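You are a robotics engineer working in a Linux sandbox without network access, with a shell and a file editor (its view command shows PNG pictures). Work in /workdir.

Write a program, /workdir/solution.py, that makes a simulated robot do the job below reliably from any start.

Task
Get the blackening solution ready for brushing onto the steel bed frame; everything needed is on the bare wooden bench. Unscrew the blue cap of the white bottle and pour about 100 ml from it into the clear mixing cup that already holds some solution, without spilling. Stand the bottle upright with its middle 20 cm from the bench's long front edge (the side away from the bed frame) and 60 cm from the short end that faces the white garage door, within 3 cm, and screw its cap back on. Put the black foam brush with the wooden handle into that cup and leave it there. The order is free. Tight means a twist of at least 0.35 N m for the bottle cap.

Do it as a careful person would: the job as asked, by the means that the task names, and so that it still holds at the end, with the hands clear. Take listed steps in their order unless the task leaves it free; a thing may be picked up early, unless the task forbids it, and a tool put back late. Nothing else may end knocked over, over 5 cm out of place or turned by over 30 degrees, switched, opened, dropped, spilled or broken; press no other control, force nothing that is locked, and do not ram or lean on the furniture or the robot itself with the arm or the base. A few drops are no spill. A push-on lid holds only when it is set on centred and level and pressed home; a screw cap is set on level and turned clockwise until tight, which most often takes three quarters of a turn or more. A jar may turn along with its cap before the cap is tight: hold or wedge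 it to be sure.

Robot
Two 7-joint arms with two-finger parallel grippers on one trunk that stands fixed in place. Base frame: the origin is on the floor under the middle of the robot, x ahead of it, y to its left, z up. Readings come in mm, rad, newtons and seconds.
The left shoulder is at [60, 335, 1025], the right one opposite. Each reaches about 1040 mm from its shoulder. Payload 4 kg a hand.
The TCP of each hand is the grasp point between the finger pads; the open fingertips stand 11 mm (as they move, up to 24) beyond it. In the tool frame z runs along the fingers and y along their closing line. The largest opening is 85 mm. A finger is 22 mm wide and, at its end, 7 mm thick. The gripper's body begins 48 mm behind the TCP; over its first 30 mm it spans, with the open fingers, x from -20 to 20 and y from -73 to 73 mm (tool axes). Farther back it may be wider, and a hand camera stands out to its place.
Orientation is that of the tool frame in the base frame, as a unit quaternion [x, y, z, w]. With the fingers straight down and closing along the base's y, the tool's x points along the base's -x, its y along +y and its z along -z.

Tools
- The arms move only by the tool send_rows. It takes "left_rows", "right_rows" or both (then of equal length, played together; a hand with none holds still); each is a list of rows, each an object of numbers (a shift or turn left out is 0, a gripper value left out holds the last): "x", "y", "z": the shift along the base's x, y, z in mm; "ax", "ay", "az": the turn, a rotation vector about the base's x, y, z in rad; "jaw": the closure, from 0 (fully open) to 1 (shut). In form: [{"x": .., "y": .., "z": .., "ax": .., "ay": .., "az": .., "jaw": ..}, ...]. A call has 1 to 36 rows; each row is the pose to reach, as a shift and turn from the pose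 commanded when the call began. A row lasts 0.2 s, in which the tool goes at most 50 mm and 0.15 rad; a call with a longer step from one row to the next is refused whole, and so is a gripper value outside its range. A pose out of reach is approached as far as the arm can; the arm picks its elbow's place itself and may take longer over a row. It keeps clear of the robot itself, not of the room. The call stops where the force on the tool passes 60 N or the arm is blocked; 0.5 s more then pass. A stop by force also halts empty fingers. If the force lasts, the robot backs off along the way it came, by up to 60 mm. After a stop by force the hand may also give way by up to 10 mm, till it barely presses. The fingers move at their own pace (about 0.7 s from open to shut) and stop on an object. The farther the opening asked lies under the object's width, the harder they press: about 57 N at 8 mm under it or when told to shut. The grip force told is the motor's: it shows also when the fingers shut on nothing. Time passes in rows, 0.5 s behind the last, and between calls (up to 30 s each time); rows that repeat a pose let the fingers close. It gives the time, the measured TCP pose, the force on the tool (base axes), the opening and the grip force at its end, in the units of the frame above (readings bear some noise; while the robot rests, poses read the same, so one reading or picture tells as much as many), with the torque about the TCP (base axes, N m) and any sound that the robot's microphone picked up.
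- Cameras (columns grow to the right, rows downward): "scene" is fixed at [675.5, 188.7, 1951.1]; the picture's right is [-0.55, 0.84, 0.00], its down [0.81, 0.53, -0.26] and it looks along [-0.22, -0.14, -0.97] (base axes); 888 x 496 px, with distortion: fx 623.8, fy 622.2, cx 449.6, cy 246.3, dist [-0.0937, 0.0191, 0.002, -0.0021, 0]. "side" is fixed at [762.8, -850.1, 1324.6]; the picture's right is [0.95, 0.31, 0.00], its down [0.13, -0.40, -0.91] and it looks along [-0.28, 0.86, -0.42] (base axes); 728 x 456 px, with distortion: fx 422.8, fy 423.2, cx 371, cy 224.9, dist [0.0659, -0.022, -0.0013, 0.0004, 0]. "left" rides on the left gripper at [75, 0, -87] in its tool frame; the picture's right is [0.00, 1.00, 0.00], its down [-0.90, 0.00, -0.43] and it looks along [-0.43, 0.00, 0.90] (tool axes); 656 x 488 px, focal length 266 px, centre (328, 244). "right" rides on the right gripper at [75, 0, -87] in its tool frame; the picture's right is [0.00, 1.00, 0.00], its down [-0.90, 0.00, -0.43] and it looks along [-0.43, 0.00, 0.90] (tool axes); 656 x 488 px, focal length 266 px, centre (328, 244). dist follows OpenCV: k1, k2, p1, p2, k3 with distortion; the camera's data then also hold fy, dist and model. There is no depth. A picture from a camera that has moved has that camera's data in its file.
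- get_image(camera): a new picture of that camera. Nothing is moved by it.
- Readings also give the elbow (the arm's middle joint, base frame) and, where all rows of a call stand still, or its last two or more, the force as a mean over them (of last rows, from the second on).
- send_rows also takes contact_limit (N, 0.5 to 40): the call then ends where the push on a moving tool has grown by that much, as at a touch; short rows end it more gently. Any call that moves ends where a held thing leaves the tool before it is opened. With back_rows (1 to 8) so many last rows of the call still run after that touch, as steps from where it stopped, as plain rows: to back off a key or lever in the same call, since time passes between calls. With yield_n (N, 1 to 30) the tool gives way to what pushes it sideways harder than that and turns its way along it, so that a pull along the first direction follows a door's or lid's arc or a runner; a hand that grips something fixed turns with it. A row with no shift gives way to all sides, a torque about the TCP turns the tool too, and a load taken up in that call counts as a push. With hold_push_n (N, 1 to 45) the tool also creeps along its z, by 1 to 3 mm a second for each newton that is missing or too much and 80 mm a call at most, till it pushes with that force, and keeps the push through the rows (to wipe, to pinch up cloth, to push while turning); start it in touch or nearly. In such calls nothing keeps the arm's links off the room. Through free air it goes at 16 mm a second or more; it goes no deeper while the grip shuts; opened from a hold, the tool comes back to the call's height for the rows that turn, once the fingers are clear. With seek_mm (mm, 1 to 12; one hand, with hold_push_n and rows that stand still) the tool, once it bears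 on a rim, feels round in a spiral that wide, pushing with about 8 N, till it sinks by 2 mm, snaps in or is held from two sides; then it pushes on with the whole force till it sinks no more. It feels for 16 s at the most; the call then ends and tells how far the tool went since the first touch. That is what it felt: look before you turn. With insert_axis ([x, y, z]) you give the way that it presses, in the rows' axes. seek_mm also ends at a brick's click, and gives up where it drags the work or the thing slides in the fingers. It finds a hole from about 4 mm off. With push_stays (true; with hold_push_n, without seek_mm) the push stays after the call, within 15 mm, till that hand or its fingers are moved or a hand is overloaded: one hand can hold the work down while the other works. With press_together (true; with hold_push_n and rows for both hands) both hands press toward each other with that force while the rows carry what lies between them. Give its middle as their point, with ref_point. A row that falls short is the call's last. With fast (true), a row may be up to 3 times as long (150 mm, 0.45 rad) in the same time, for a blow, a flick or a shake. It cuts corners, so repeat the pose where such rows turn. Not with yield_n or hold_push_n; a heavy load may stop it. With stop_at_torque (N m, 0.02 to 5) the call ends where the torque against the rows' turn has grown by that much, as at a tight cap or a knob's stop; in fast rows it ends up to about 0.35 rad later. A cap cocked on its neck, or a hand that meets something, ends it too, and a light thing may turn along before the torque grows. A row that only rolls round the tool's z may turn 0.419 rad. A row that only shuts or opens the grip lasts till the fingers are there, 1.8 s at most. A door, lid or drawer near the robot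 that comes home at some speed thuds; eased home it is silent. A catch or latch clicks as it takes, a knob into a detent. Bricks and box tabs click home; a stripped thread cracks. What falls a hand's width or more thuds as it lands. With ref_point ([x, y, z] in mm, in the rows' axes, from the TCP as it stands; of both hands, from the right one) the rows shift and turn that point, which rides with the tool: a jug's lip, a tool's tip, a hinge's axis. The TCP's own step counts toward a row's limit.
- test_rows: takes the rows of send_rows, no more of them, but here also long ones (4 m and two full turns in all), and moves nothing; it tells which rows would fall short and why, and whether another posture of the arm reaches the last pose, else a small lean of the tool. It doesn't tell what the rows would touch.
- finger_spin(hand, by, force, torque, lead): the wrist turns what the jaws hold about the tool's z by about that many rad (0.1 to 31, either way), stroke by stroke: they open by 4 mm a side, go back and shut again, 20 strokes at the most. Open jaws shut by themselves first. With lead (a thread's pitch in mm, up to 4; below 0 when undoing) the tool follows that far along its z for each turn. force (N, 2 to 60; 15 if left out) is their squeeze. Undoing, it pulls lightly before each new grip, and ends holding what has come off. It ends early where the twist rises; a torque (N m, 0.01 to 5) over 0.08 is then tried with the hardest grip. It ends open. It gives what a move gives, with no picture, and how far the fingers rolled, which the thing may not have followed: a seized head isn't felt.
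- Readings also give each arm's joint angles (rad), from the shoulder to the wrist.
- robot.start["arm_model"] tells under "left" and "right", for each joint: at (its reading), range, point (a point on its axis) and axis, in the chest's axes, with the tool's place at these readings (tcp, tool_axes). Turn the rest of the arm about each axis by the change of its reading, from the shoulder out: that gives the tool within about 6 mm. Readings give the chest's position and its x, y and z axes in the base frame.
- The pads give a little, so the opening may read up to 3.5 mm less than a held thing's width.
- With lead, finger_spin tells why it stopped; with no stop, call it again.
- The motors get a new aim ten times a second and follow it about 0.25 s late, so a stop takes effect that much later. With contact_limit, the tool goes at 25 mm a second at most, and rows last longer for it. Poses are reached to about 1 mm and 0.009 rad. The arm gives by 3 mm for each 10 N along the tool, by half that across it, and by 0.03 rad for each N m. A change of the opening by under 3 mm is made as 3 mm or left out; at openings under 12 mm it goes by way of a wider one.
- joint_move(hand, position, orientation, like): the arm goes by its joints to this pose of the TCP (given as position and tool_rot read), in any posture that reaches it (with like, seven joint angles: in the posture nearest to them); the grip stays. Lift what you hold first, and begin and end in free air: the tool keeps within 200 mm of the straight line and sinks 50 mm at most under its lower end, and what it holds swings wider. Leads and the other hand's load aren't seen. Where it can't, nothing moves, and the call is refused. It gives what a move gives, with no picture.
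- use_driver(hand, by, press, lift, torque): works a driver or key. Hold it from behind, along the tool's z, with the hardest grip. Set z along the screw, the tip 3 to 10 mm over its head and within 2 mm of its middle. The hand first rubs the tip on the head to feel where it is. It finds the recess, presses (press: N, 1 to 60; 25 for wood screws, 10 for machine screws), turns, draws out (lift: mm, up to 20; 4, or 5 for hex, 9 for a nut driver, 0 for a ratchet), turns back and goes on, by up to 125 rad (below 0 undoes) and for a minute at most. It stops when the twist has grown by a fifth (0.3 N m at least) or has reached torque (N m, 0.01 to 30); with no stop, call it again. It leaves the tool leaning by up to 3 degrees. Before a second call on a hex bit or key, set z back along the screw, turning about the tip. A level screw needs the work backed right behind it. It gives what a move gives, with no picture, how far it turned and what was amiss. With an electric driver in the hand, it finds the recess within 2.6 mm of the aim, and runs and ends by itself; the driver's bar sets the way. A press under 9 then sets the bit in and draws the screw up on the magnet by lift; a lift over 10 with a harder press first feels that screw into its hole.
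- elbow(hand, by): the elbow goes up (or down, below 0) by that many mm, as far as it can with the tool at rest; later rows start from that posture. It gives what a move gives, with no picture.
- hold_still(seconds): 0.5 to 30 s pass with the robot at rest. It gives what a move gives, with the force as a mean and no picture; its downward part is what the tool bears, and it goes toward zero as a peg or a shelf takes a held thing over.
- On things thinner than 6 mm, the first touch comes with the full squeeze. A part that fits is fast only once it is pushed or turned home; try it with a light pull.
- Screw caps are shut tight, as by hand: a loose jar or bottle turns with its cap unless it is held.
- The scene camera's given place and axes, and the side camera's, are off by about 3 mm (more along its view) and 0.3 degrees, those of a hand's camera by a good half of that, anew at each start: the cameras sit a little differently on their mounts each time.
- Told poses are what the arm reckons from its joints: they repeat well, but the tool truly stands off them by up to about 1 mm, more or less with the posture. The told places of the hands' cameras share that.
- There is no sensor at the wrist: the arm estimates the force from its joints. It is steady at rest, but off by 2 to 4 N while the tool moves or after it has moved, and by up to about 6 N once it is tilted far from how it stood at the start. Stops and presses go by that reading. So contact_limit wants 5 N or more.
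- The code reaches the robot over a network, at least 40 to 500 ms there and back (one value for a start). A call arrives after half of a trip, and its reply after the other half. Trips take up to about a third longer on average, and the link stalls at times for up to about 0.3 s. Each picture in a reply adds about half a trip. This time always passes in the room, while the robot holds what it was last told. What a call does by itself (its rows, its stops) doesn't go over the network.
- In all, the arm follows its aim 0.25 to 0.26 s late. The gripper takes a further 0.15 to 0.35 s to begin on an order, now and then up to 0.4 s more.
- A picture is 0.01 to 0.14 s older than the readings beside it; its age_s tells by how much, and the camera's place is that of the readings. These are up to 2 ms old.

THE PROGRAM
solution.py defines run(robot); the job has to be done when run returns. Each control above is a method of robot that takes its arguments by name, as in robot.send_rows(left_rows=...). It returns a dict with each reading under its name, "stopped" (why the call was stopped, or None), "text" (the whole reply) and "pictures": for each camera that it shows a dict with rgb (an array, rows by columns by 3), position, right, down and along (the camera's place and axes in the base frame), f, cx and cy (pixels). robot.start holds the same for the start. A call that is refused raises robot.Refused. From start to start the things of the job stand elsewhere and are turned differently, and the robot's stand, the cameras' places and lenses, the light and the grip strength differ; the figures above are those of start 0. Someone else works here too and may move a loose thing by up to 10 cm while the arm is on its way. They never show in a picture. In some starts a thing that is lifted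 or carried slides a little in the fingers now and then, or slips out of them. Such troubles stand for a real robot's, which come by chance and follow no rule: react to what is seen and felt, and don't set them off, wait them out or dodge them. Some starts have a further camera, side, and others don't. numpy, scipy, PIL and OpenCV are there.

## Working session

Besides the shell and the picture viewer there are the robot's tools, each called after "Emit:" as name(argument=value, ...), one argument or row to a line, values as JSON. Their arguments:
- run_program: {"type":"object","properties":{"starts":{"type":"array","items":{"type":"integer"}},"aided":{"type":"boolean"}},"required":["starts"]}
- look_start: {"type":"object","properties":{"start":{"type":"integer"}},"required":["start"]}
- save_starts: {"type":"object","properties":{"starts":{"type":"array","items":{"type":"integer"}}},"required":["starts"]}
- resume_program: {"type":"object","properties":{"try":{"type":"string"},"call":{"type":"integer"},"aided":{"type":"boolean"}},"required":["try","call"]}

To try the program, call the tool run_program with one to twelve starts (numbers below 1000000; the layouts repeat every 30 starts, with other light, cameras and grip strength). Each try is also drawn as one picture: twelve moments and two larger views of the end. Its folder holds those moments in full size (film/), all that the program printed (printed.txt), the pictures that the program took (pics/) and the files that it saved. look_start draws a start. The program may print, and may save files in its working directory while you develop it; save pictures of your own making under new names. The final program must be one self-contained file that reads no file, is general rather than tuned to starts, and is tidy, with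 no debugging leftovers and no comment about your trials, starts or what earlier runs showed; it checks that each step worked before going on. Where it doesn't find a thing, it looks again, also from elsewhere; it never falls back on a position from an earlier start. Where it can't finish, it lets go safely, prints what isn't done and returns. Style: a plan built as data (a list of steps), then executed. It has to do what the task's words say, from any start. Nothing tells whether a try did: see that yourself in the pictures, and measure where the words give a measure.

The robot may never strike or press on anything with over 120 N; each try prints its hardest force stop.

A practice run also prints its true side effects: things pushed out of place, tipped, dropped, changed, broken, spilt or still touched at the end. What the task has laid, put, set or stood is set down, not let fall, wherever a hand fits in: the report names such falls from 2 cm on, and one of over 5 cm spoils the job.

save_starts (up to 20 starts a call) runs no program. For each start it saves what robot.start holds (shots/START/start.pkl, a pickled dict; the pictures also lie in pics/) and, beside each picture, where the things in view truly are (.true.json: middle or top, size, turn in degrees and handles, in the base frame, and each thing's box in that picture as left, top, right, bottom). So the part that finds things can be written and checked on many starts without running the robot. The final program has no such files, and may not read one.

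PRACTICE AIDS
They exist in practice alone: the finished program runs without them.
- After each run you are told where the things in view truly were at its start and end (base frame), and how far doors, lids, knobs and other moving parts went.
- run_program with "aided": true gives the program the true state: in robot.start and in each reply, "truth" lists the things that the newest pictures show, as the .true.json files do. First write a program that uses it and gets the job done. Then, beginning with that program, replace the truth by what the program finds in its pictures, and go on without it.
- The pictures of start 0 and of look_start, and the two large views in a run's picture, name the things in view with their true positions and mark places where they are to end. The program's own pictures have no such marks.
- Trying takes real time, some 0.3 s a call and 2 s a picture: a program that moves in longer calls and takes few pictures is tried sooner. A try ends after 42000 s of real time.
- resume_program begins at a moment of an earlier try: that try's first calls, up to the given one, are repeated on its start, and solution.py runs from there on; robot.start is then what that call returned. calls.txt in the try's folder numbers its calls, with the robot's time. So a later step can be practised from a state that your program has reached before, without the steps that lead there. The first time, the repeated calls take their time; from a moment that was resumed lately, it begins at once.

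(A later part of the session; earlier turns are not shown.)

```bash
cd /workdir && cat src/a_head.py src/b_arm.py src/c_view.py
```

```text
"""Gets the blackening solution ready: uncap the bottle, pour 100 ml, cap it, stand it in its place, put the brush in.

The left hand holds the bottle from the side. The right hand works the cap, watches the level in the cup with its
camera while the left one pours, and handles the brush. Lengths are in mm and angles in rad, in the base frame.
"""
from collections import namedtuple

import cv2
import numpy as np
from scipy import ndimage
from scipy.spatial.transform import Rotation

# What is asked.
POUR_ML = 100.0
GOAL_FROM_FRONT, GOAL_FROM_END = 200.0, 600.0
CAP_TWIST = 0.55

# The things. Outlines are (height, radius).
BENCH_TOP = 800.0
BOTTLE = np.array([(0, 36), (120, 36), (137, 30), (150, 14.2), (168, 13.3)])
BOTTLE_RADIUS, NECK_TOP, NECK_RADIUS = 36.0, 168.0, 13.3
CAP_TOP, CAP_HEIGHT, CAP_RADIUS = 171.0, 16.0, 16.5
CUP = np.array([(0, 38.5), (60, 43.5), (118, 49.0)])
RIM_HEIGHT, RIM_RADIUS = 122.0, 51.0
BRUSH_LENGTH, FOAM_LENGTH, FOAM_WIDTH, FOAM_HEIGHT, HANDLE_RADIUS = 175.0, 65.0, 50.0, 16.0, 5.5

UP = np.array([0.0, 0.0, 1.0])
rad = np.radians


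np.set_printoptions(precision=2, suppress=True, linewidth=170)  #dbg
def note(*a): print("   ", *a)  #dbg
class Trouble(Exception):
    """A step did not work."""


# ---------------------------------------------------------------- geometry

def norm(v):
    return np.linalg.norm(v, axis=-1)


def heading(yaw):
    yaw = np.asarray(yaw, float)
    return np.stack([np.cos(yaw), np.sin(yaw), np.zeros_like(yaw)], -1)


def wrap(angle):
    return (angle + np.pi) % (2 * np.pi) - np.pi


def turn(axis, angle):
    """Rotation matrices about unit axes; both arguments broadcast."""
    v = np.asarray(axis, float) * np.asarray(angle, float)[..., None]
    return Rotation.from_rotvec(v.reshape(-1, 3)).as_matrix().reshape(v.shape + (3,))


def turn_vector(R):
    return Rotation.from_matrix(R.reshape(-1, 3, 3)).as_rotvec().reshape(R.shape[:-1])


def apply(R, v):
    return (R @ np.asarray(v, float)[..., None])[..., 0]


def tool_axes(yaw, pitch, roll=0.0):
    """The tool pointing toward yaw, pitch below level; unrolled, its camera is on top."""
    return turn(UP, yaw) @ turn((0, 1, 0), np.pi / 2 + np.asarray(pitch)) @ turn(UP, np.pi + np.asarray(roll))


def on_bench(xy, height=0.0):
    xy = np.asarray(xy, float)[..., :2]
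    return np.concatenate([xy, np.zeros_like(xy[..., :1])], -1) + (BENCH_TOP + np.asarray(height))[..., None] * UP


def grid(*axes):
    """All combinations of the values, one flat array for each axis."""
    return [a.ravel() for a in np.meshgrid(*axes, indexing="ij")]


def place_balls(balls, p, R):
    """Balls (x, y, z, radius) of a body, with that body at the poses p, R."""
    centres = p[..., None, :] + balls[:, :3] @ np.swapaxes(R, -1, -2)
    return np.concatenate([centres, np.broadcast_to(balls[:, 3:], centres.shape[:-1] + (1,))], -1)


def finger_reach(opening):
    """How far the fingertips stand beyond the TCP."""
    return np.sqrt(57.15 ** 2 - (opening / 2 - 5.2) ** 2) - 32.3


def hand_balls(opening, fingers=True):
    """The hand and wrist as balls in the tool frame."""
    half, tip = opening / 2, finger_reach(opening)
    balls = [(0, 0, -70, 26), (0, 0, -104, 40), (0, 0, -140, 43), (80, 0, -101, 22), (-46, 0, -101, 24),
             (0, 0, -185, 48), (0, 0, -230, 48), (0, 0, -270, 50), (0, 0, -310, 58)]
    for s in (-1, 1):
        balls += [(64, 26 * s, -153, 24), (0, (half + 15) * s, tip - 56, 21), (0, (38 + 0.4 * half) * s, -76, 22)]
        if fingers:
            balls += [(0, (half + 4) * s, tip - 9, 12), (0, (half + 6) * s, tip - 29, 13)]
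    return np.array(balls, float)


def hand_blocks(opening):
    """The parts of the hand that its own camera sees, as convex bodies in the tool frame."""
    half, tip = opening / 2, finger_reach(opening)
    blocks = [[(20, -45, -52), (20, 45, -52), (38, -45, -76), (38, 45, -76)]]
    for s in (-1, 1):
        blocks += [[(12, s * (half - 1), tip + 1), (12, s * (half + 8), tip + 1),
                    (12, s * (half - 1), tip - 38), (12, s * (half + 15), tip - 38)],
                   [(15, s * (half - 1), tip - 38), (15, s * (half + 30), tip - 44), (15, s * (half + 60), -76),
                    (20, s * (half - 2), tip - 50), (20, s * 8, -76)]]
    return [np.vstack([block, np.multiply(block, (-1, 1, 1))]) for block in blocks]


class Arm:
    """One arm's kinematics, from the model that the robot tells."""

    def __init__(self, start, name):
        model = start["arm_model"][name]
        axes, chest = np.array(start["chest axes"]), np.array(start["chest position"])
        self.zero = np.array(model["at"])
        self.limit = np.array(model["range"])[:, 1]
        self.points = np.array(model["point"]) @ axes + chest
        self.axes = np.array(model["axis"]) @ axes
        self.axes /= norm(self.axes)[:, None]
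        self.tcp = np.array(model["tcp"]) @ axes + chest
        self.tool = Rotation.from_matrix((np.array(model["tool_axes"]) @ axes).T).as_matrix()
        self.shoulder = np.append(self.points[0, :2], self.points[1, 2])
        links = np.diff([self.points[1], self.points[3], self.points[5], self.tcp], axis=0)
        self.lengths = norm(links)
        mast = [(-50, 0, z, 60) for z in range(850, 1700, 100)]
        self.stand = np.array(mast + [(self.shoulder[0], side * self.shoulder[1], z, 60) for side in (-1, 1) for z in (820, 900)])
        self.sense = np.ones(7)
        self.sense[::2] = np.sign(np.sum(self.axes[::2] * np.vstack([UP, links]), 1))

    def forward(self, q):
        """TCP, tool axes and elbow at these joint angles."""
        R, shift = np.eye(3), np.zeros(3)
        for j in range(7):
            point = apply(R, self.points[j]) + shift
            if j == 3:
                elbow = point
            R = R @ turn(self.axes[j], q[..., j] - self.zero[j])
            shift = point - apply(R, self.points[j])
        return apply(R, self.tcp) + shift, R @ self.tool, elbow

    def solve(self, p, R):
        """Joint angles with the elbow up, the elbow, and the ease: how far (mm) the pose is from any limit."""
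        upper, fore, tool = self.lengths
        span = p - tool * R[..., 2] - self.shoulder
        length = norm(span)
        q1 = np.arctan2(span[..., 1], span[..., 0])
        q4 = np.arccos(np.clip((length ** 2 - upper ** 2 - fore ** 2) / (2 * upper * fore), -1, 1))
        q2 = np.arctan2(norm(span[..., :2]), span[..., 2]) - np.arctan2(fore * np.sin(q4), upper + fore * np.cos(q4))
        M = np.swapaxes(turn(UP, q1) @ turn((0, 1, 0), q2 + q4), -1, -2) @ R @ turn(UP, np.pi)
        level = 1 - 2 * R[..., 2, 2] ** 2
        bend = np.where(M[..., 0, 2] < 0.9 * level * np.abs(M[..., 1, 2]), -1.0, 1.0)
        q5 = np.arctan2(bend * M[..., 1, 2], bend * M[..., 0, 2])
        q6 = bend * np.arccos(np.clip(M[..., 2, 2], -1, 1))
        q7 = np.arctan2(bend * M[..., 2, 1], -bend * M[..., 2, 0])
        q = np.stack([q1, q2, np.zeros_like(q1), q4, q5, q6, q7], -1) * self.sense
        elbow = self.shoulder + upper * (np.sin(q2)[..., None] * heading(q1) + np.cos(q2)[..., None] * UP)
        ease = np.minimum(1.5 * (upper + fore - length), 150 * (self.limit - np.abs(q)).min(-1))
        return q, elbow, ease

    def balls(self, p, R, elbow, hand):
        """The hand's balls at these poses, with the forearm and the upper arm."""
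        wrist = p - self.lengths[2] * R[..., 2]
        share = np.array([0.25, 0.5, 0.75, 1.0])[:, None]
        centres = np.concatenate([wrist[..., None, :] + share * (elbow - wrist)[..., None, :],
                                  elbow[..., None, :] + 0.8 * share * (self.shoulder - elbow)[..., None, :]], -2)
        links = np.concatenate([centres, np.full(centres.shape[:-1] + (1,), 60.0)], -1)
        return np.concatenate([place_balls(hand, p, R), links], -2)


class Bench:
    """The bench top: its front corner on the garage door's side, and the direction away from its front edge."""

    def __init__(self, corner, yaw):
        self.corner, self.yaw = np.asarray(corner, float), yaw
        self.axes = np.array([heading(yaw)[:2], heading(yaw - np.pi / 2)[:2]])

    def point(self, from_front, from_end):
        return self.corner + np.stack([from_front, from_end], -1) @ self.axes

    def measure(self, xy):
        """Distances from the front edge and from the end."""
        return (np.asarray(xy)[..., :2] - self.corner) @ self.axes.T


class Room:
    """What the arms have to keep clear of: the bench, the clutter on it and the things of the job."""
    CELL, FIRST, SHAPE = 10.0, np.array([-100.0, -200.0, 0.0]), (75, 170, 50)

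    def __init__(self, bench):
        self.bench = bench
        self.heights, self.distance = np.zeros(self.SHAPE[:2]), np.full(self.SHAPE, 1000.0)
        self.bottle = self.cup = self.brush = self.cap = None

    def set_clutter(self, heights):
        """Low heights count as flat, since a flat thing hides as much wood as a low tent over it would."""
        self.heights = heights
        likely = np.interp(heights, (0, 20, 90, 180, 240), (0, 15, 20, 180, 240))
        free = np.arange(self.SHAPE[2]) * self.CELL >= likely[..., None]
        if not free.all():
            self.distance = ndimage.distance_transform_edt(free) * self.CELL - self.CELL / 2

    def cells(self):
        """The bench points that the clutter's heights belong to."""
        index = np.indices(self.SHAPE[:2]) * self.CELL
        return self.bench.point(index[0] + self.FIRST[0], index[1] + self.FIRST[1])

    def posts(self, skip):
        """The things of the job as upright cylinders (x, y, radius, height)."""
        posts = []
        if self.bottle is not None and "bottle" not in skip:
            posts += [(*self.bottle, BOTTLE_RADIUS, 140), (*self.bottle, CAP_RADIUS, CAP_TOP)]
        if self.cup is not None and "cup" not in skip:
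            posts += [(*self.cup, RIM_RADIUS + 2, RIM_HEIGHT + 2)]
        if self.cap is not None and "cap" not in skip:
            posts += [(*self.cap, CAP_RADIUS, CAP_HEIGHT)]
        if self.brush is not None and "brush" not in skip:
            for along, radius in ((-78, 10), (-58, 10), (-38, 10), (-18, 10), (2, 10), (42, 31), (68, 31)):
                posts += [(*(self.brush[:2] + along * heading(self.brush[2])[:2]), radius, FOAM_HEIGHT)]
        return posts

    def clearance(self, balls, skip=()):
        """The least gap between each set of balls and the room, leaving out what skip names."""
        flat, height = self.bench.measure(balls), balls[..., 2] - BENCH_TOP
        index = (np.concatenate([flat, height[..., None]], -1) - self.FIRST) / self.CELL
        gap = ndimage.map_coordinates(self.distance, np.moveaxis(index, -1, 0), order=1, mode="nearest")
        if "bench" not in skip:
            gap = np.minimum(gap, height)
        for x, y, radius, top in self.posts(skip):
            side, above = norm(balls[..., :2] - (x, y)) - radius, height - top
            outside = np.hypot(np.maximum(side, 0), np.maximum(above, 0))
            gap = np.minimum(gap, outside + np.minimum(np.maximum(side, above), 0))
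        return (gap - balls[..., 3]).min(-1)


def gap_between(balls, others):
    """The least gap between each set of balls and one other set."""
    x, y, z, radius = np.ascontiguousarray(np.moveaxis(balls, -1, 0), np.float32)
    gap = np.full(x.shape, np.inf, np.float32)
    for ox, oy, oz, other_radius in np.asarray(others, np.float32):
        np.minimum(gap, np.sqrt((x - ox) ** 2 + (y - oy) ** 2 + (z - oz) ** 2) - other_radius, out=gap)
    return (gap - radius).min(-1)


# ---------------------------------------------------------------- seeing

CLIPPED = 249


def ramp(value, low, high):
    return np.clip((value - low) / (high - low), 0, 1)


class View:
    """One picture with its camera, leaving out what the convex bodies in_front hide.

    Colours are scaled so that the bench's wood always looks the same.
    """
    WOOD = np.array([205.0, 176.0, 134.0])

    def __init__(self, picture, in_front=()):
        self.origin = np.array(picture["position"], float)
        self.axes = np.array([picture["right"], picture["down"], picture["along"]], float)
        self.focal = np.array([picture["f"], picture.get("fy", picture["f"])], float)
        self.centre = np.array([picture["cx"], picture["cy"]], float) - 0.5
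        self.lens = np.array(picture.get("dist", np.zeros(5)), float)
        rgb = cv2.GaussianBlur(np.asarray(picture["rgb"], np.float32), (0, 0), 0.7)
        self.size = np.array(rgb.shape[1::-1])
        clipped = rgb.max(2) > CLIPPED
        rgb = rgb * self.balance(rgb)
        self.light = light = rgb.mean(2)
        self.warmth = warmth = (rgb[..., 0] - rgb[..., 2]) / (rgb.sum(2) + 30)
        self.wood = np.maximum(ramp(warmth, 0.085, 0.11) * ramp(warmth, 0.21, 0.18) * ramp(light, 100, 130), clipped)
        self.white = ramp(warmth, 0.105, 0.08) * ramp(warmth, -0.02, 0.005) * ramp(light, 90, 135)
        self.blue = ramp(warmth, 0.005, -0.035)
        self.cool = ramp(warmth, 0.09, 0.05) * ramp(light, 200, 170)
        self.dark = ramp(light, 100, 75) * ramp(warmth, -0.05, -0.02)
        self.tone = np.log(light + 15)
        self.slopes = np.dstack([cv2.Sobel(channel, cv2.CV_32F, dx, 1 - dx, scale=1 / 8)
                                 for dx in (1, 0) for channel in (self.tone, 4 * cv2.GaussianBlur(warmth, (0, 0), 1))])
        self.open = np.zeros(light.shape, np.float32)
        self.open[1:-1, 1:-1] = 1
        for points in in_front:
            pixels = self.project(points)
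            pixels = pixels[pixels[:, 0] > -999]
            if len(pixels) > 2:
                cv2.fillConvexPoly(self.open, cv2.convexHull(np.round(pixels).astype(np.int32)), 0)

    def balance(self, rgb):
        """Channel gains, from the warmest of the pixels that look at bench height in front of the robot."""
        v, u = np.mgrid[0:self.size[1]:4, 0:self.size[0]:4].reshape(2, -1)
        rays = np.c_[(np.c_[u, v] - self.centre) / self.focal, np.ones(len(u))] @ self.axes
        hits = self.origin + rays * (BENCH_TOP - self.origin[2]) / np.minimum(rays[:, 2:], -1e-3)
        ahead = np.all((hits[:, :2] > (430, -800)) & (hits[:, :2] < (1300, 600)), 1)
        colours = rgb[v, u][ahead]
        if len(colours) < 100:
            return np.float32(1)
        colours = colours[colours[:, 0] >= 0.65 * np.percentile(colours[:, 0], 95)]
        if np.sum(colours.max(1) <= CLIPPED) >= 30:
            colours = colours[colours.max(1) <= CLIPPED]
        excess = colours[:, 0] - colours[:, 2]
        top = np.percentile(excess, 95)
        return (self.WOOD / np.maximum(np.median(colours[excess >= top - 0.25 * abs(top)], 0), 40)).astype(np.float32)

    def project(self, points):
        """Pixels of points; those behind the camera or far outside its view come out as -1000."""
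        c = (np.asarray(points) - self.origin) @ self.axes.T
        x, y = np.moveaxis(c[..., :2] / np.maximum(c[..., 2:], 1e-3), -1, 0)
        r2 = np.minimum(x * x + y * y, 9.0)
        k1, k2, p1, p2, k3 = self.lens
        gain = 1 + r2 * (k1 + r2 * (k2 + r2 * k3))
        bent = np.stack([x * gain + 2 * p1 * x * y + p2 * (r2 + 2 * x * x),
                         y * gain + 2 * p2 * x * y + p1 * (r2 + 2 * y * y)], -1)
        return np.where((r2 < 3.5)[..., None], bent * self.focal + self.centre, -1000.0)

    def inside(self, pixels):
        return self.at(self.open, pixels) > 0.99

    @staticmethod
    def at(image, pixels):
        """The image's values at the pixels, 0 outside it."""
        flat = np.asarray(pixels, np.float32).reshape(-1, 2)
        rows = np.concatenate([flat, np.zeros((1024 - len(flat) % 1024, 2), np.float32)]).reshape(-1, 1024, 2)
        values = cv2.remap(image, rows, None, cv2.INTER_LINEAR).reshape((-1,) + image.shape[2:])
        return values[:len(flat)].reshape(pixels.shape[:-1] + image.shape[2:])

    def sample(self, image, points):
        return self.at(image, self.project(points))

    def grain(self, point):
        """The size of a pixel at that point."""
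        return norm(point - self.origin) / self.focal[0]

    def across(self, points, along):
        """Pixels of points on a curve, and the unit normals of its image."""
        pixels = self.project(points)
        tangent = self.project(points + 0.5 * along) - pixels
        return pixels, tangent[..., ::-1] * (1, -1) / (norm(tangent)[..., None] + 1e-9)

    def edge(self, curve):
        """How well (0 to 1) the picture shows an edge along a curve, by the part of it that lies in view."""
        points, along, real = curve
        pixels, normal = self.across(points, along)
        slopes = self.at(self.slopes, pixels)
        strength = norm(slopes[..., :2] * normal[..., :1] + slopes[..., 2:] * normal[..., 1:])
        return self.mean(strength / (strength + 0.05), real & self.inside(pixels))

    def ridge(self, curve, half_width):
        """How well the picture shows a bright line along a curve."""
        points, along, real = curve
        pixels, normal = self.across(points, along)
        aside = normal * np.maximum(1.0 + half_width / self.grain(points), 2.0)[..., None]
        rise = self.at(self.tone, pixels) - (self.at(self.tone, pixels + aside) + self.at(self.tone, pixels - aside)) / 2
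        return self.mean(rise / (np.abs(rise) + 0.15), real & self.inside(pixels + aside) & self.inside(pixels - aside))

    def share(self, image, points):
        """The mean of an image over the points that lie in view."""
        pixels = self.project(points)
        return self.mean(self.at(image, pixels), self.inside(pixels), 0.9)

    @staticmethod
    def mean(values, valid, least=0.6):
        return (values * valid).sum(-1) / np.maximum(valid.sum(-1), least * valid.shape[-1])


class Round:
    """Round bodies (a foot point and an axis each) as a camera sees them; angle 0 faces the camera."""

    def __init__(self, view, foot, axis=UP):
        self.foot, self.axis = foot[..., None, :], np.broadcast_to(axis, foot.shape)[..., None, :]
        to_camera = view.origin - self.foot
        self.camera_height = np.sum(to_camera * self.axis, -1)
        flat = to_camera - self.camera_height[..., None] * self.axis
        self.camera_radius = norm(flat) + 1e-6
        self.front = flat / self.camera_radius[..., None]
        self.side = np.cross(self.axis, self.front)

    def spoke(self, angle):
        return np.cos(angle)[..., None] * self.front + np.sin(angle)[..., None] * self.side

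    def points(self, height, radius, angle):
        height, radius = np.asarray(height, float), np.asarray(radius, float)
        return self.foot + height[..., None] * self.axis + radius[..., None] * self.spoke(angle)

    def hoop(self, height, radius, first=-180, last=180, count=24):
        """A curve round the body between two angles in degrees."""
        angle = rad(first + (np.arange(count) + 0.5) * (last - first) / count)
        return self.points(height, radius, angle), self.spoke(angle + np.pi / 2), True

    def flanks(self, outline, heights):
        """The two curves along which the body stands out against what is behind it."""
        height, hand = grid(heights, (-1, 1))
        radius = np.interp(height, *outline.T)
        slope = (np.interp(height + 0.1, *outline.T) - radius) / 0.1
        cosine = (radius - slope * (height - self.camera_height)) / self.camera_radius
        angle = hand * np.arccos(np.clip(cosine, -1, 1))
        return self.points(height, radius, angle), self.axis + slope[:, None] * self.spoke(angle), np.abs(cosine) < 0.95


def best_of(score, poses):
    values = np.concatenate([score(poses[i:i + 4000]) for i in range(0, len(poses), 4000)])
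    return poses[np.argmax(values)], values.max()


def polish(score, pose, steps, rounds=4):
    """Climbs to the best score near a pose on ever finer grids."""
    pattern = np.stack(grid(*[np.linspace(-1, 1, 7)] * len(pose)), -1)
    for k in range(rounds):
        pose, value = best_of(score, pose + pattern * np.asarray(steps) * 0.45 ** k)
    return pose, value
```

```bash
cd /workdir && cat src/d_find.py src/e_hand.py
```

```text
def most_agreeing(values, width):
    """Which of the values lie in the fullest window of that width."""
    order = np.sort(values)
    first = order[np.argmax(np.searchsorted(order, order + width) - np.arange(len(order)))]
    return (values >= first) & (values <= first + width)


def find_bench(views):
    """The bench by its front edge and its left end, or None where the views don't show both."""
    step = 3.0
    cells = np.stack(np.meshgrid(np.arange(250, 1100, step), np.arange(-1000, 1100, step), indexing="ij"), -1)
    fronts, ends = [np.zeros((0, 2))], [np.zeros((0, 2))]
    for view in views:
        pixels = view.project(on_bench(cells))
        seen = view.inside(pixels)
        parts, count = ndimage.label(ndimage.binary_opening(view.at(view.wood, pixels) > 0.5, iterations=3))
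        if count == 0:
            continue
        top = parts == 1 + np.argmax(np.bincount(parts.ravel())[1:])
        j = np.flatnonzero(top.any(0))
        i = top.argmax(0)[j]
        fronts.append(cells[i, j][(i > 4) & seen[i - 4, j]] - (step / 2, 0))
        i = np.flatnonzero(top.any(1))
        j = top.shape[1] - 1 - top[:, ::-1].argmax(1)[i]
        ends.append(cells[i, j][seen[i, np.minimum(j + 6, top.shape[1] - 1)]] + (0, step / 2))
    fronts, ends = np.vstack(fronts), np.vstack(ends)
    if len(fronts) < 150 or len(ends) < 30:
        return None
    yaw = max(rad(np.arange(-25, 25, 0.25)), key=lambda a: most_agreeing(fronts @ heading(a)[:2], 12).sum())
    fronts = fronts[most_agreeing(fronts @ heading(yaw)[:2], 16)]
    yaw = -np.arctan(np.polyfit(fronts[:, 1], fronts[:, 0], 1)[0])
    back, left = heading(yaw)[:2], heading(yaw + np.pi / 2)[:2]
    front = np.mean(fronts @ back)
    ends = ends[(ends @ back < front + 300) & (ends @ left > np.percentile(fronts @ left, 99) - 30)] @ left
    if len(ends) < 25 or most_agreeing(ends, 16).sum() < 25:
        return None
    return Bench(front * back + ends[most_agreeing(ends, 16)].mean() * left, yaw)


def find_clutter(views, room):
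    """How high other things than those of the job may stand on each bench cell; the first view is from above."""
    cells = room.cells()
    bare = np.any([view.sample(view.wood, on_bench(cells)) >= 0.5 for view in views], 0)
    hull = cv2.convexHull(np.argwhere(ndimage.binary_opening(bare, iterations=2))[:, ::-1].astype(np.int32))
    covered = ndimage.binary_erosion(cv2.fillConvexPoly(np.zeros(bare.shape, np.uint8), hull, 1))
    covered &= np.all(room.bench.measure(cells) > 15, -1)
    eye = views[0].origin
    for x, y, radius, top in room.posts(()):
        for height in np.linspace(0, top, 6):
            behind = eye[:2] + ((x, y) - eye[:2]) * (eye[2] - BENCH_TOP) / (eye[2] - BENCH_TOP - height)
            covered &= norm(cells - behind) > 1.15 * radius + 12
    return carve(views, room, 240.0 * covered)


def carve(views, room, heights):
    """The heights, cut down to where one of the views sees bare wood through them."""
    cells, carved, covered = room.cells(), np.zeros(heights.shape), heights > 0
    for level in np.arange(0, heights.max(), 20.0):
        for view in views:
            covered[covered] = view.sample(view.wood, on_bench(cells[covered], level)) < 0.5
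        covered = ndimage.binary_opening(covered & (heights > level), np.ones((2, 2)))
        carved[covered] = level + 20
    return carved


CAP = np.array([(0, CAP_RADIUS), (CAP_HEIGHT, CAP_RADIUS)])
HANDLE = np.array([(0, HANDLE_RADIUS), (BRUSH_LENGTH, HANDLE_RADIUS)])


def cap_score(view, foot, axis=UP):
    """How well the blue cap fits, with the middle of its lower edge at each foot."""
    cap = Round(view, foot, axis)
    from_above = ramp(np.abs(cap.camera_height - CAP_HEIGHT / 2) / cap.camera_radius, 0.3, 0.8)[..., 0]
    angle = rad(np.arange(-150, 181, 30.0))
    blue = (from_above * view.share(view.blue, cap.points(CAP_HEIGHT, 11, angle))
            + (1 - from_above) * view.share(view.blue, cap.points(8, CAP_RADIUS, angle / 3.5)))
    edges = (2 * view.edge(cap.hoop(CAP_HEIGHT, CAP_RADIUS, 100, 260, 12)) * from_above
             + 2 * view.edge(cap.flanks(CAP, np.arange(2.0, 15, 3))) * (1 - from_above)
             + view.edge(cap.hoop(0, CAP_RADIUS, -75, 75, 12)))
    return (0.25 + 0.75 * blue) * edges / 3


def body_score(view, foot, axis=UP, lowest=10):
    """How well the bottle's white body fits, with the middle of its bottom at each foot."""
    body = Round(view, foot, axis)
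    height, angle = grid((128, 136, 143), rad(np.arange(-60, 61, 30.0)))
    from_above = ramp((body.camera_height - 120) / body.camera_radius, 1.5, 3)[..., 0]
    angle = angle * (1 + from_above[..., None])
    white = view.share(view.white, body.points(height, np.interp(height, *BOTTLE.T), angle))
    edges = (view.edge(body.hoop(120, BOTTLE_RADIUS, 70, 290, 16)) * from_above
             + view.edge(body.flanks(BOTTLE, np.linspace(lowest, 153, 18))) * (1 - from_above))
    return (0.2 + 0.8 * white ** 2) * edges


def mouth_score(view, xy):
    """How well the standing bottle's open mouth fits each place, seen from above."""
    neck = Round(view, on_bench(xy))
    dark = view.share(view.dark, neck.points(NECK_TOP, 0.6 * NECK_RADIUS, rad(np.arange(0, 360, 30.0))))
    return (0.25 + 0.75 * dark) * view.edge(neck.hoop(NECK_TOP, NECK_RADIUS - 1.2))


def top_score(view, xy):
    """How well the cap on the standing bottle fits each place."""
    return cap_score(view, on_bench(xy, CAP_TOP - CAP_HEIGHT))


def bottle_score(view, xy):
    return np.sqrt(body_score(view, on_bench(xy)) * top_score(view, xy))


def open_bottle_score(view, xy):
    from_above = view.origin[2] > BENCH_TOP + NECK_TOP + 80
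    body = body_score(view, on_bench(xy))
    return np.sqrt(body * mouth_score(view, xy)) if from_above else body


def cup_score(view, xy):
    cup = Round(view, on_bench(xy))
    height, angle = grid((40, 70, 100), rad(np.arange(-40, 41, 20.0)))
    inside = cup.points(height, 0.8 * np.interp(height, *CUP.T), angle)
    cool = view.share(view.cool, inside)
    from_side = ramp(cup.camera_radius / cup.camera_height, 0.5, 1.2)[..., 0]
    rim = view.ridge(cup.hoop(RIM_HEIGHT, RIM_RADIUS, count=36), 3.0)
    wall = view.edge(cup.flanks(CUP, np.arange(10.0, 115, 8))) + 0.5 * view.edge(cup.hoop(0, CUP[0, 1], -60, 60, 10))
    return (0.25 + 0.75 * cool) * (rim * (1 - 0.6 * from_side) + 0.5 * wall * from_side)


def foam_score(view, xy):
    """How much a dark patch of the foam's size stands alone on the wood at each place."""
    ring = heading(rad(np.arange(0, 360, 30.0)))
    centre = on_bench(xy, FOAM_HEIGHT / 2)[..., None, :]
    return view.share(view.dark, centre + np.vstack([3 * ring[::3], 19 * ring])) * view.share(view.wood, centre + 56 * ring)


def brush_score(view, poses):
    """How well the lying brush fits each (x, y, direction of the foam), x and y being its middle."""
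    along, aside = heading(poses[..., 2:]), heading(poses[..., 2:] + np.pi / 2)

    def points(a, b, height):
        a, b = grid(a, b)
        return on_bench(poses[..., None, :2], height) + a[:, None] * along + b[:, None] * aside

    tip, root, half = BRUSH_LENGTH / 2, BRUSH_LENGTH / 2 - FOAM_LENGTH, FOAM_WIDTH / 2
    lengthwise = np.linspace(root + 6, tip - 6, 5)
    dark = view.share(view.dark, points(lengthwise, np.linspace(5 - half, half - 5, 5), 12))
    sides = view.edge((points(lengthwise, (-half, half), 10), along, True))
    ends = view.edge((points((root, tip), (5 - half, 13 - half, half - 13, half - 5), 8), aside, True))
    axis = points(np.linspace(6 - tip, root - 8, 12), (0,), FOAM_HEIGHT / 2)
    handle = view.ridge((axis, along, True), 1.3 * HANDLE_RADIUS) * view.share(view.wood, axis)
    return dark ** 2 * (0.25 * sides + 0.15 * ends + 0.8 * handle)


def places(room, near, radius, step):
    """A grid of bench points round a place, or over the front part of the bench where there is none."""
    if near is None:
        return room.bench.point(*grid(np.arange(0, 420, step), np.arange(0, 1400, step)))
    offsets = np.arange(-radius, radius + step, step)
    return np.stack(grid(offsets, offsets), -1) + near[:2]


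def find_round(score, view, room, near=None, radius=0):
    """The best place for a round thing, and its score."""
    middle = room.bench.point(150, 600) if near is None else near
    step = np.clip(2.2 * view.grain(on_bench(middle, 100)), 1.0, 4.0)
    xy, _ = best_of(lambda p: score(view, p), places(room, near, radius, step))
    return polish(lambda p: score(view, p), xy, (2 * step, 2 * step))


def find_brush(view, room, near=None, radius=0):
    """The best pose for the brush, and its score."""
    spots = places(room, near, radius + BRUSH_LENGTH / 2, 5.0)
    values = foam_score(view, spots)
    step = np.clip(2.0 * view.grain(on_bench(spots[np.argmax(values)])), 1.5, 3.0)
    dx, dy, yaw = grid(np.arange(-9, 9.1, step), np.arange(-9, 9.1, step), rad(np.arange(0, 360, 3.0)))
    offsets = np.c_[np.c_[dx, dy] - (BRUSH_LENGTH - FOAM_LENGTH) / 2 * heading(yaw)[:, :2], yaw]
    found = [] if near is None else [polish(lambda p: brush_score(view, p), near, (14, 14, 0.15), 5)]
    for _ in range(4):
        spot = spots[np.argmax(values)]
        pose, _ = best_of(lambda p: brush_score(view, p), np.append(spot, 0) + offsets)
        found.append(polish(lambda p: brush_score(view, p), pose, (4, 4, 0.06)))
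        values[norm(spots - spot) < 35] = 0
        if values.max() < 0.2:
            break
    return max(found, key=lambda f: f[1])


def find_level(view, cup):
    """The height of the liquid's edge on the cup's near wall, and how clear the step from dark to light is."""
    heights, angles = np.arange(4, 100, 0.25), rad(np.linspace(-45, 45, 25))
    radii = np.interp(heights, *CUP.T)[:, None] - 1
    tone = view.sample(view.tone, Round(view, on_bench(cup)).points(heights[:, None], radii, angles))
    fine, broad = (np.median(ndimage.gaussian_filter1d(tone, s, axis=0, order=1, mode="nearest"), 1) * s * 2.5
                   for s in (3.0, 8.0))
    k = np.argmax(fine + broad)
    near = slice(max(k - 6, 0), k + 7)
    weights = np.maximum(fine[near] - fine[k] / 2, 1e-9)
    return np.sum(heights[near] * weights) / weights.sum(), broad[k]


def cup_volume(level):
    """The millilitres in the cup at that level."""
    heights = np.linspace(0, level, 50)
    return np.pi * np.mean((np.interp(heights, *CUP.T) - 1) ** 2) * level / 1000


# ---------------------------------------------------------------- moving

FULL_OPENING = 85.0
NO_BALLS = np.zeros((0, 4))


def strain(margin, least, ample):
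    """The cost of a margin: 0 where it is ample, 1 at the least that will do, endless below that."""
    return np.where(margin < least, np.inf, (np.maximum(ample - margin, 0) / (ample - least)) ** 2)


def listed(values):
    return [float(v) for v in values]


class Link:
    """The robot with its newest readings."""

    def __init__(self, robot):
        self.robot, self.readings = robot, robot.start

    def call(self, control, **arguments):
        try:
            reply = getattr(self.robot, control)(**arguments)
        except self.robot.Refused as refusal:
            raise Trouble(f"{control} was refused: {refusal}")
        if "left_position" in reply:
            self.readings = reply
        return reply

    def picture(self, camera):
        return self.call("get_image", camera=camera)["pictures"][camera]


class Hand:
    """One hand with its arm. Its load is what it holds, as balls in the tool frame."""

    def __init__(self, link, name):
        self.link, self.name, self.arm = link, name, Arm(link.robot.start, name)
        self.room, self.other, self.load = None, None, NO_BALLS

    def read(self, key):
        return np.array(self.link.readings[f"{self.name}_{key}"], float)

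    @property
    def p(self):
        return self.read("position")

    @property
    def R(self):
        return Rotation.from_quat(self.read("tool_rot")).as_matrix()

    @property
    def width(self):
        return float(self.read("grip_width"))

    @property
    def body(self):
        return np.vstack([hand_balls(self.width), self.load])

    @property
    def balls(self):
        return self.arm.balls(self.p, self.R, self.read("elbow"), self.body)

    def view(self):
        picture = self.link.picture(self.name)
        return View(picture, [self.p + block @ self.R.T for block in hand_blocks(self.width)])

    def gap(self, p, R, elbow, body, skip, others):
        balls = self.arm.balls(p, R, elbow, body)
        return np.minimum(self.room.clearance(balls, skip), gap_between(balls, others))

    def cost(self, p, R, body, skip=(), others=NO_BALLS, least=6.0, ample=45.0):
        """The cost of each path, a row of poses: how near it comes to the arm's limits and to what is in the way."""
        R = np.broadcast_to(R, p.shape + (3,))
        q, elbow, ease = self.arm.solve(p, R)
        cost = strain(ease.min(-1), 8, 60)
        cost[np.abs(np.diff(q, axis=-2)).max((-1, -2), initial=0) > 1.3] = np.inf
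        for batch in np.array_split(np.flatnonzero(np.isfinite(cost)), 1 + ease.size // 5000):
            cost[batch] += strain(self.gap(p[batch], R[batch], elbow[batch], body, skip, others).min(-1), least, ample)
        return cost

    def send(self, rows, **options):
        return self.link.call("send_rows", **{f"{self.name}_rows": rows}, **options)

    def rows(self, p, R):
        moves = np.c_[p - self.p, turn_vector(R @ self.R.T)]
        return [dict(zip(("x", "y", "z", "ax", "ay", "az"), listed(move))) for move in moves]

    def follow(self, p, R, step=35.0, swing=0.12, **options):
        """Goes through the poses, at most step and swing a row. Tells whether it was stopped on the way."""
        p = np.vstack([self.p, p])
        R = np.concatenate([[self.R], np.broadcast_to(R, (len(p) - 1, 3, 3))])
        shifts, turns = np.diff(p, axis=0), turn_vector(R[1:] @ np.swapaxes(R[:-1], 1, 2))
        marks = np.append(0, np.cumsum(np.maximum(norm(shifts) / step, norm(turns) / swing) + 1e-6))
        count = int(np.ceil(marks[-1]))
        index = np.interp(np.append(np.arange(count) + 0.5, count) / count * marks[-1], marks, np.arange(len(p)))
        k = np.minimum(index.astype(int), len(shifts) - 1)
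        p, R = p[k] + (index - k)[:, None] * shifts[k], turn(turns[k], index - k) @ R[k]
        for part in np.array_split(np.arange(len(p)), 1 + len(p) // 22):
            stopped = self.send(self.rows(p[part], R[part]), **options)["stopped"]
            if stopped:
                note(self.name, "stopped:", stopped, self.p, self.read("force"))  #dbg
                return stopped
        return None

    def go(self, p, R=None, **pace):
        """Goes through the poses and makes sure that it has arrived."""
        p = np.reshape(p, (-1, 3))
        R = np.broadcast_to(self.R if R is None else R, p.shape + (3,))
        stopped = self.follow(p, R, **pace)
        if stopped or norm(self.p - p[-1]) > 8 or norm(turn_vector(R[-1] @ self.R.T)) > 0.06:
            note(self.name, "short", self.p, p[-1], self.read("joint angles"), self.link.readings["text"][-300:])  #dbg
            raise Trouble(f"the {self.name} hand did not get there ({stopped or 'out of reach'})")

    def touch(self, p, force=7.0, step=2.0):
        """Creeps straight toward p. Tells whether it has met something."""
        return bool(self.follow([p], self.R, step=step, contact_limit=force))

    def grip(self, opening):
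        """Asks for that opening and waits for the fingers."""
        self.send([{"jaw": float(np.clip(1 - opening / FULL_OPENING, 0, 1))}] * 3)

    def roll(self, angle):
        """Turns about the tool's z."""
        count = int(np.ceil(abs(angle) / 0.35))
        turns = np.outer(np.arange(1, count + 1) / count * angle, self.R[:, 2])
        if self.send([dict(zip(("ax", "ay", "az"), listed(v))) for v in turns])["stopped"]:
            raise Trouble(f"the {self.name} hand could not roll")

    def plan_travel(self, p, R):
        """The cheapest way to the pose: straight up, by the joints through some postures, straight down."""
        q, body = self.read("joint angles"), self.body
        others = np.vstack([self.other.balls, self.arm.stand])
        heights = np.array([0.0, 50, 110, 180, 260])

        def column(p, R):
            path = p + heights[:, None, None] * np.linspace(0, 1, 6)[:, None] * UP
            R = np.broadcast_to(R, path.shape + (3,))
            angles, elbow, ease = self.arm.solve(path, R)
            gap = self.gap(path, R, elbow, body, (), others)
            fine = (ease.min(1) >= min(ease[0, 0], 8) - 1) & (gap.min(1) >= min(gap[0, 0], 15) - 4)
            fine &= np.abs(np.diff(angles, axis=1)).max((1, 2)) < 0.6
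            return angles[:, -1], np.flatnonzero(fine)

        def best_way(i, j, postures):
            legs = np.diff(postures, axis=1)
            paths = postures[:, :-1, None] + np.linspace(0, 1, 24)[:, None] * legs[:, :, None]
            tcp, axes, elbow = self.arm.forward(paths)
            gap = self.gap(tcp, axes, elbow, body, (), others).min((1, 2))
            cost = (2 * strain(gap, 15, 65) + (heights[i] + heights[j]) / 800 + np.abs(legs).max(-1).sum(-1) / 12
                    + norm(np.diff(tcp, axis=2)).sum((1, 2)) / 2500)
            k = np.argmin(cost)
            return cost[k], heights[i[k]], heights[j[k]], postures[k, 1:]

        tops, rises = column(self.p, self.R)
        overs, lifts = column(p, R)
        tops += q - tops[0]
        i, j = grid(rises, lifts)
        best = best_way(i, j, np.stack([tops[i], overs[j]], 1))
        random = np.random.default_rng(0)
        for spread in (0.6, 1.0, 1.4):
            if best[0] < 1.2:
                break
            i, j = random.choice(rises, 250), random.choice(lifts, 250)
            via = tops[i] + random.uniform(0.1, 0.9, (250, 7)) * (overs[j] - tops[i])
            via += spread * random.normal(0, (0.3, 0.3, 0.2, 0.3, 0.4, 0.4, 0.4), (250, 7))
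            via = np.clip(via, 0.2 - self.arm.limit, self.arm.limit - 0.2)
            via[:, 3] = np.maximum(via[:, 3], 0.4)
            best = min(best, best_way(i, j, np.stack([tops[i], via, overs[j]], 1)), key=lambda way: way[0])
        return best

    def travel(self, p, R):
        """Goes to the pose through free air, into the posture with the elbow up."""
        cost, rise, lift, postures = self.plan_travel(p, R)
        note(self.name, "travel", p, "cost %.2f" % cost, rise, lift, len(postures), postures[-1])  #dbg
        if not np.isfinite(cost):
            raise Trouble(f"there is no free way for the {self.name} hand")
        if rise:
            self.go(self.p + rise * UP)
        stops = [self.read("joint angles")]
        for posture in postures:
            legs = 1 + int(np.max(np.abs(posture - stops[-1]) / (1.3, 1.3, 1.3, 1.3, 1.6, 1.6, 3.2)))
            stops += list(np.linspace(stops[-1], posture, legs + 1)[1:])
        poses = [self.arm.forward(stop)[:2] for stop in stops[1:-1]] + [(p + lift * UP, R)]
        for like, (to_p, to_R) in zip(stops[1:], poses):
            stopped = self.link.call("joint_move", hand=self.name, position=listed(to_p), like=listed(like),
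                                     orientation=listed(Rotation.from_matrix(to_R).as_quat()))["stopped"]
            if np.abs(self.read("joint angles") - like).max() > 0.1: note("posture off", self.read("joint angles"), like)  #dbg
            if stopped:
                raise Trouble(f"the {self.name} arm was stopped on its way ({stopped})")
        if lift or norm(self.p - p) > 3:
            self.go(p, R)

    def upright(self, p, wrist=0.0):
        """The tool's axes for pointing straight down at p, with the last joint at that angle."""
        R = tool_axes(rad(np.arange(0, 360, 2.0)), np.pi / 2)
        return R[np.argmin(np.abs(self.arm.solve(np.tile(p, (len(R), 1)), R)[0][:, 6] - wrist))]

    @property
    def rest(self):
        """A place in front of the shoulder, out of the other arm's and the scene camera's way."""
        return self.arm.shoulder + (300, np.sign(self.arm.shoulder[1]) * 130, 130)

    def park(self):
        if norm(self.p - self.rest) > 20:
            wrist = np.clip(self.read("joint angles")[6], -2.4, 2.4)
            self.travel(self.rest, self.upright(self.rest, wrist))
```

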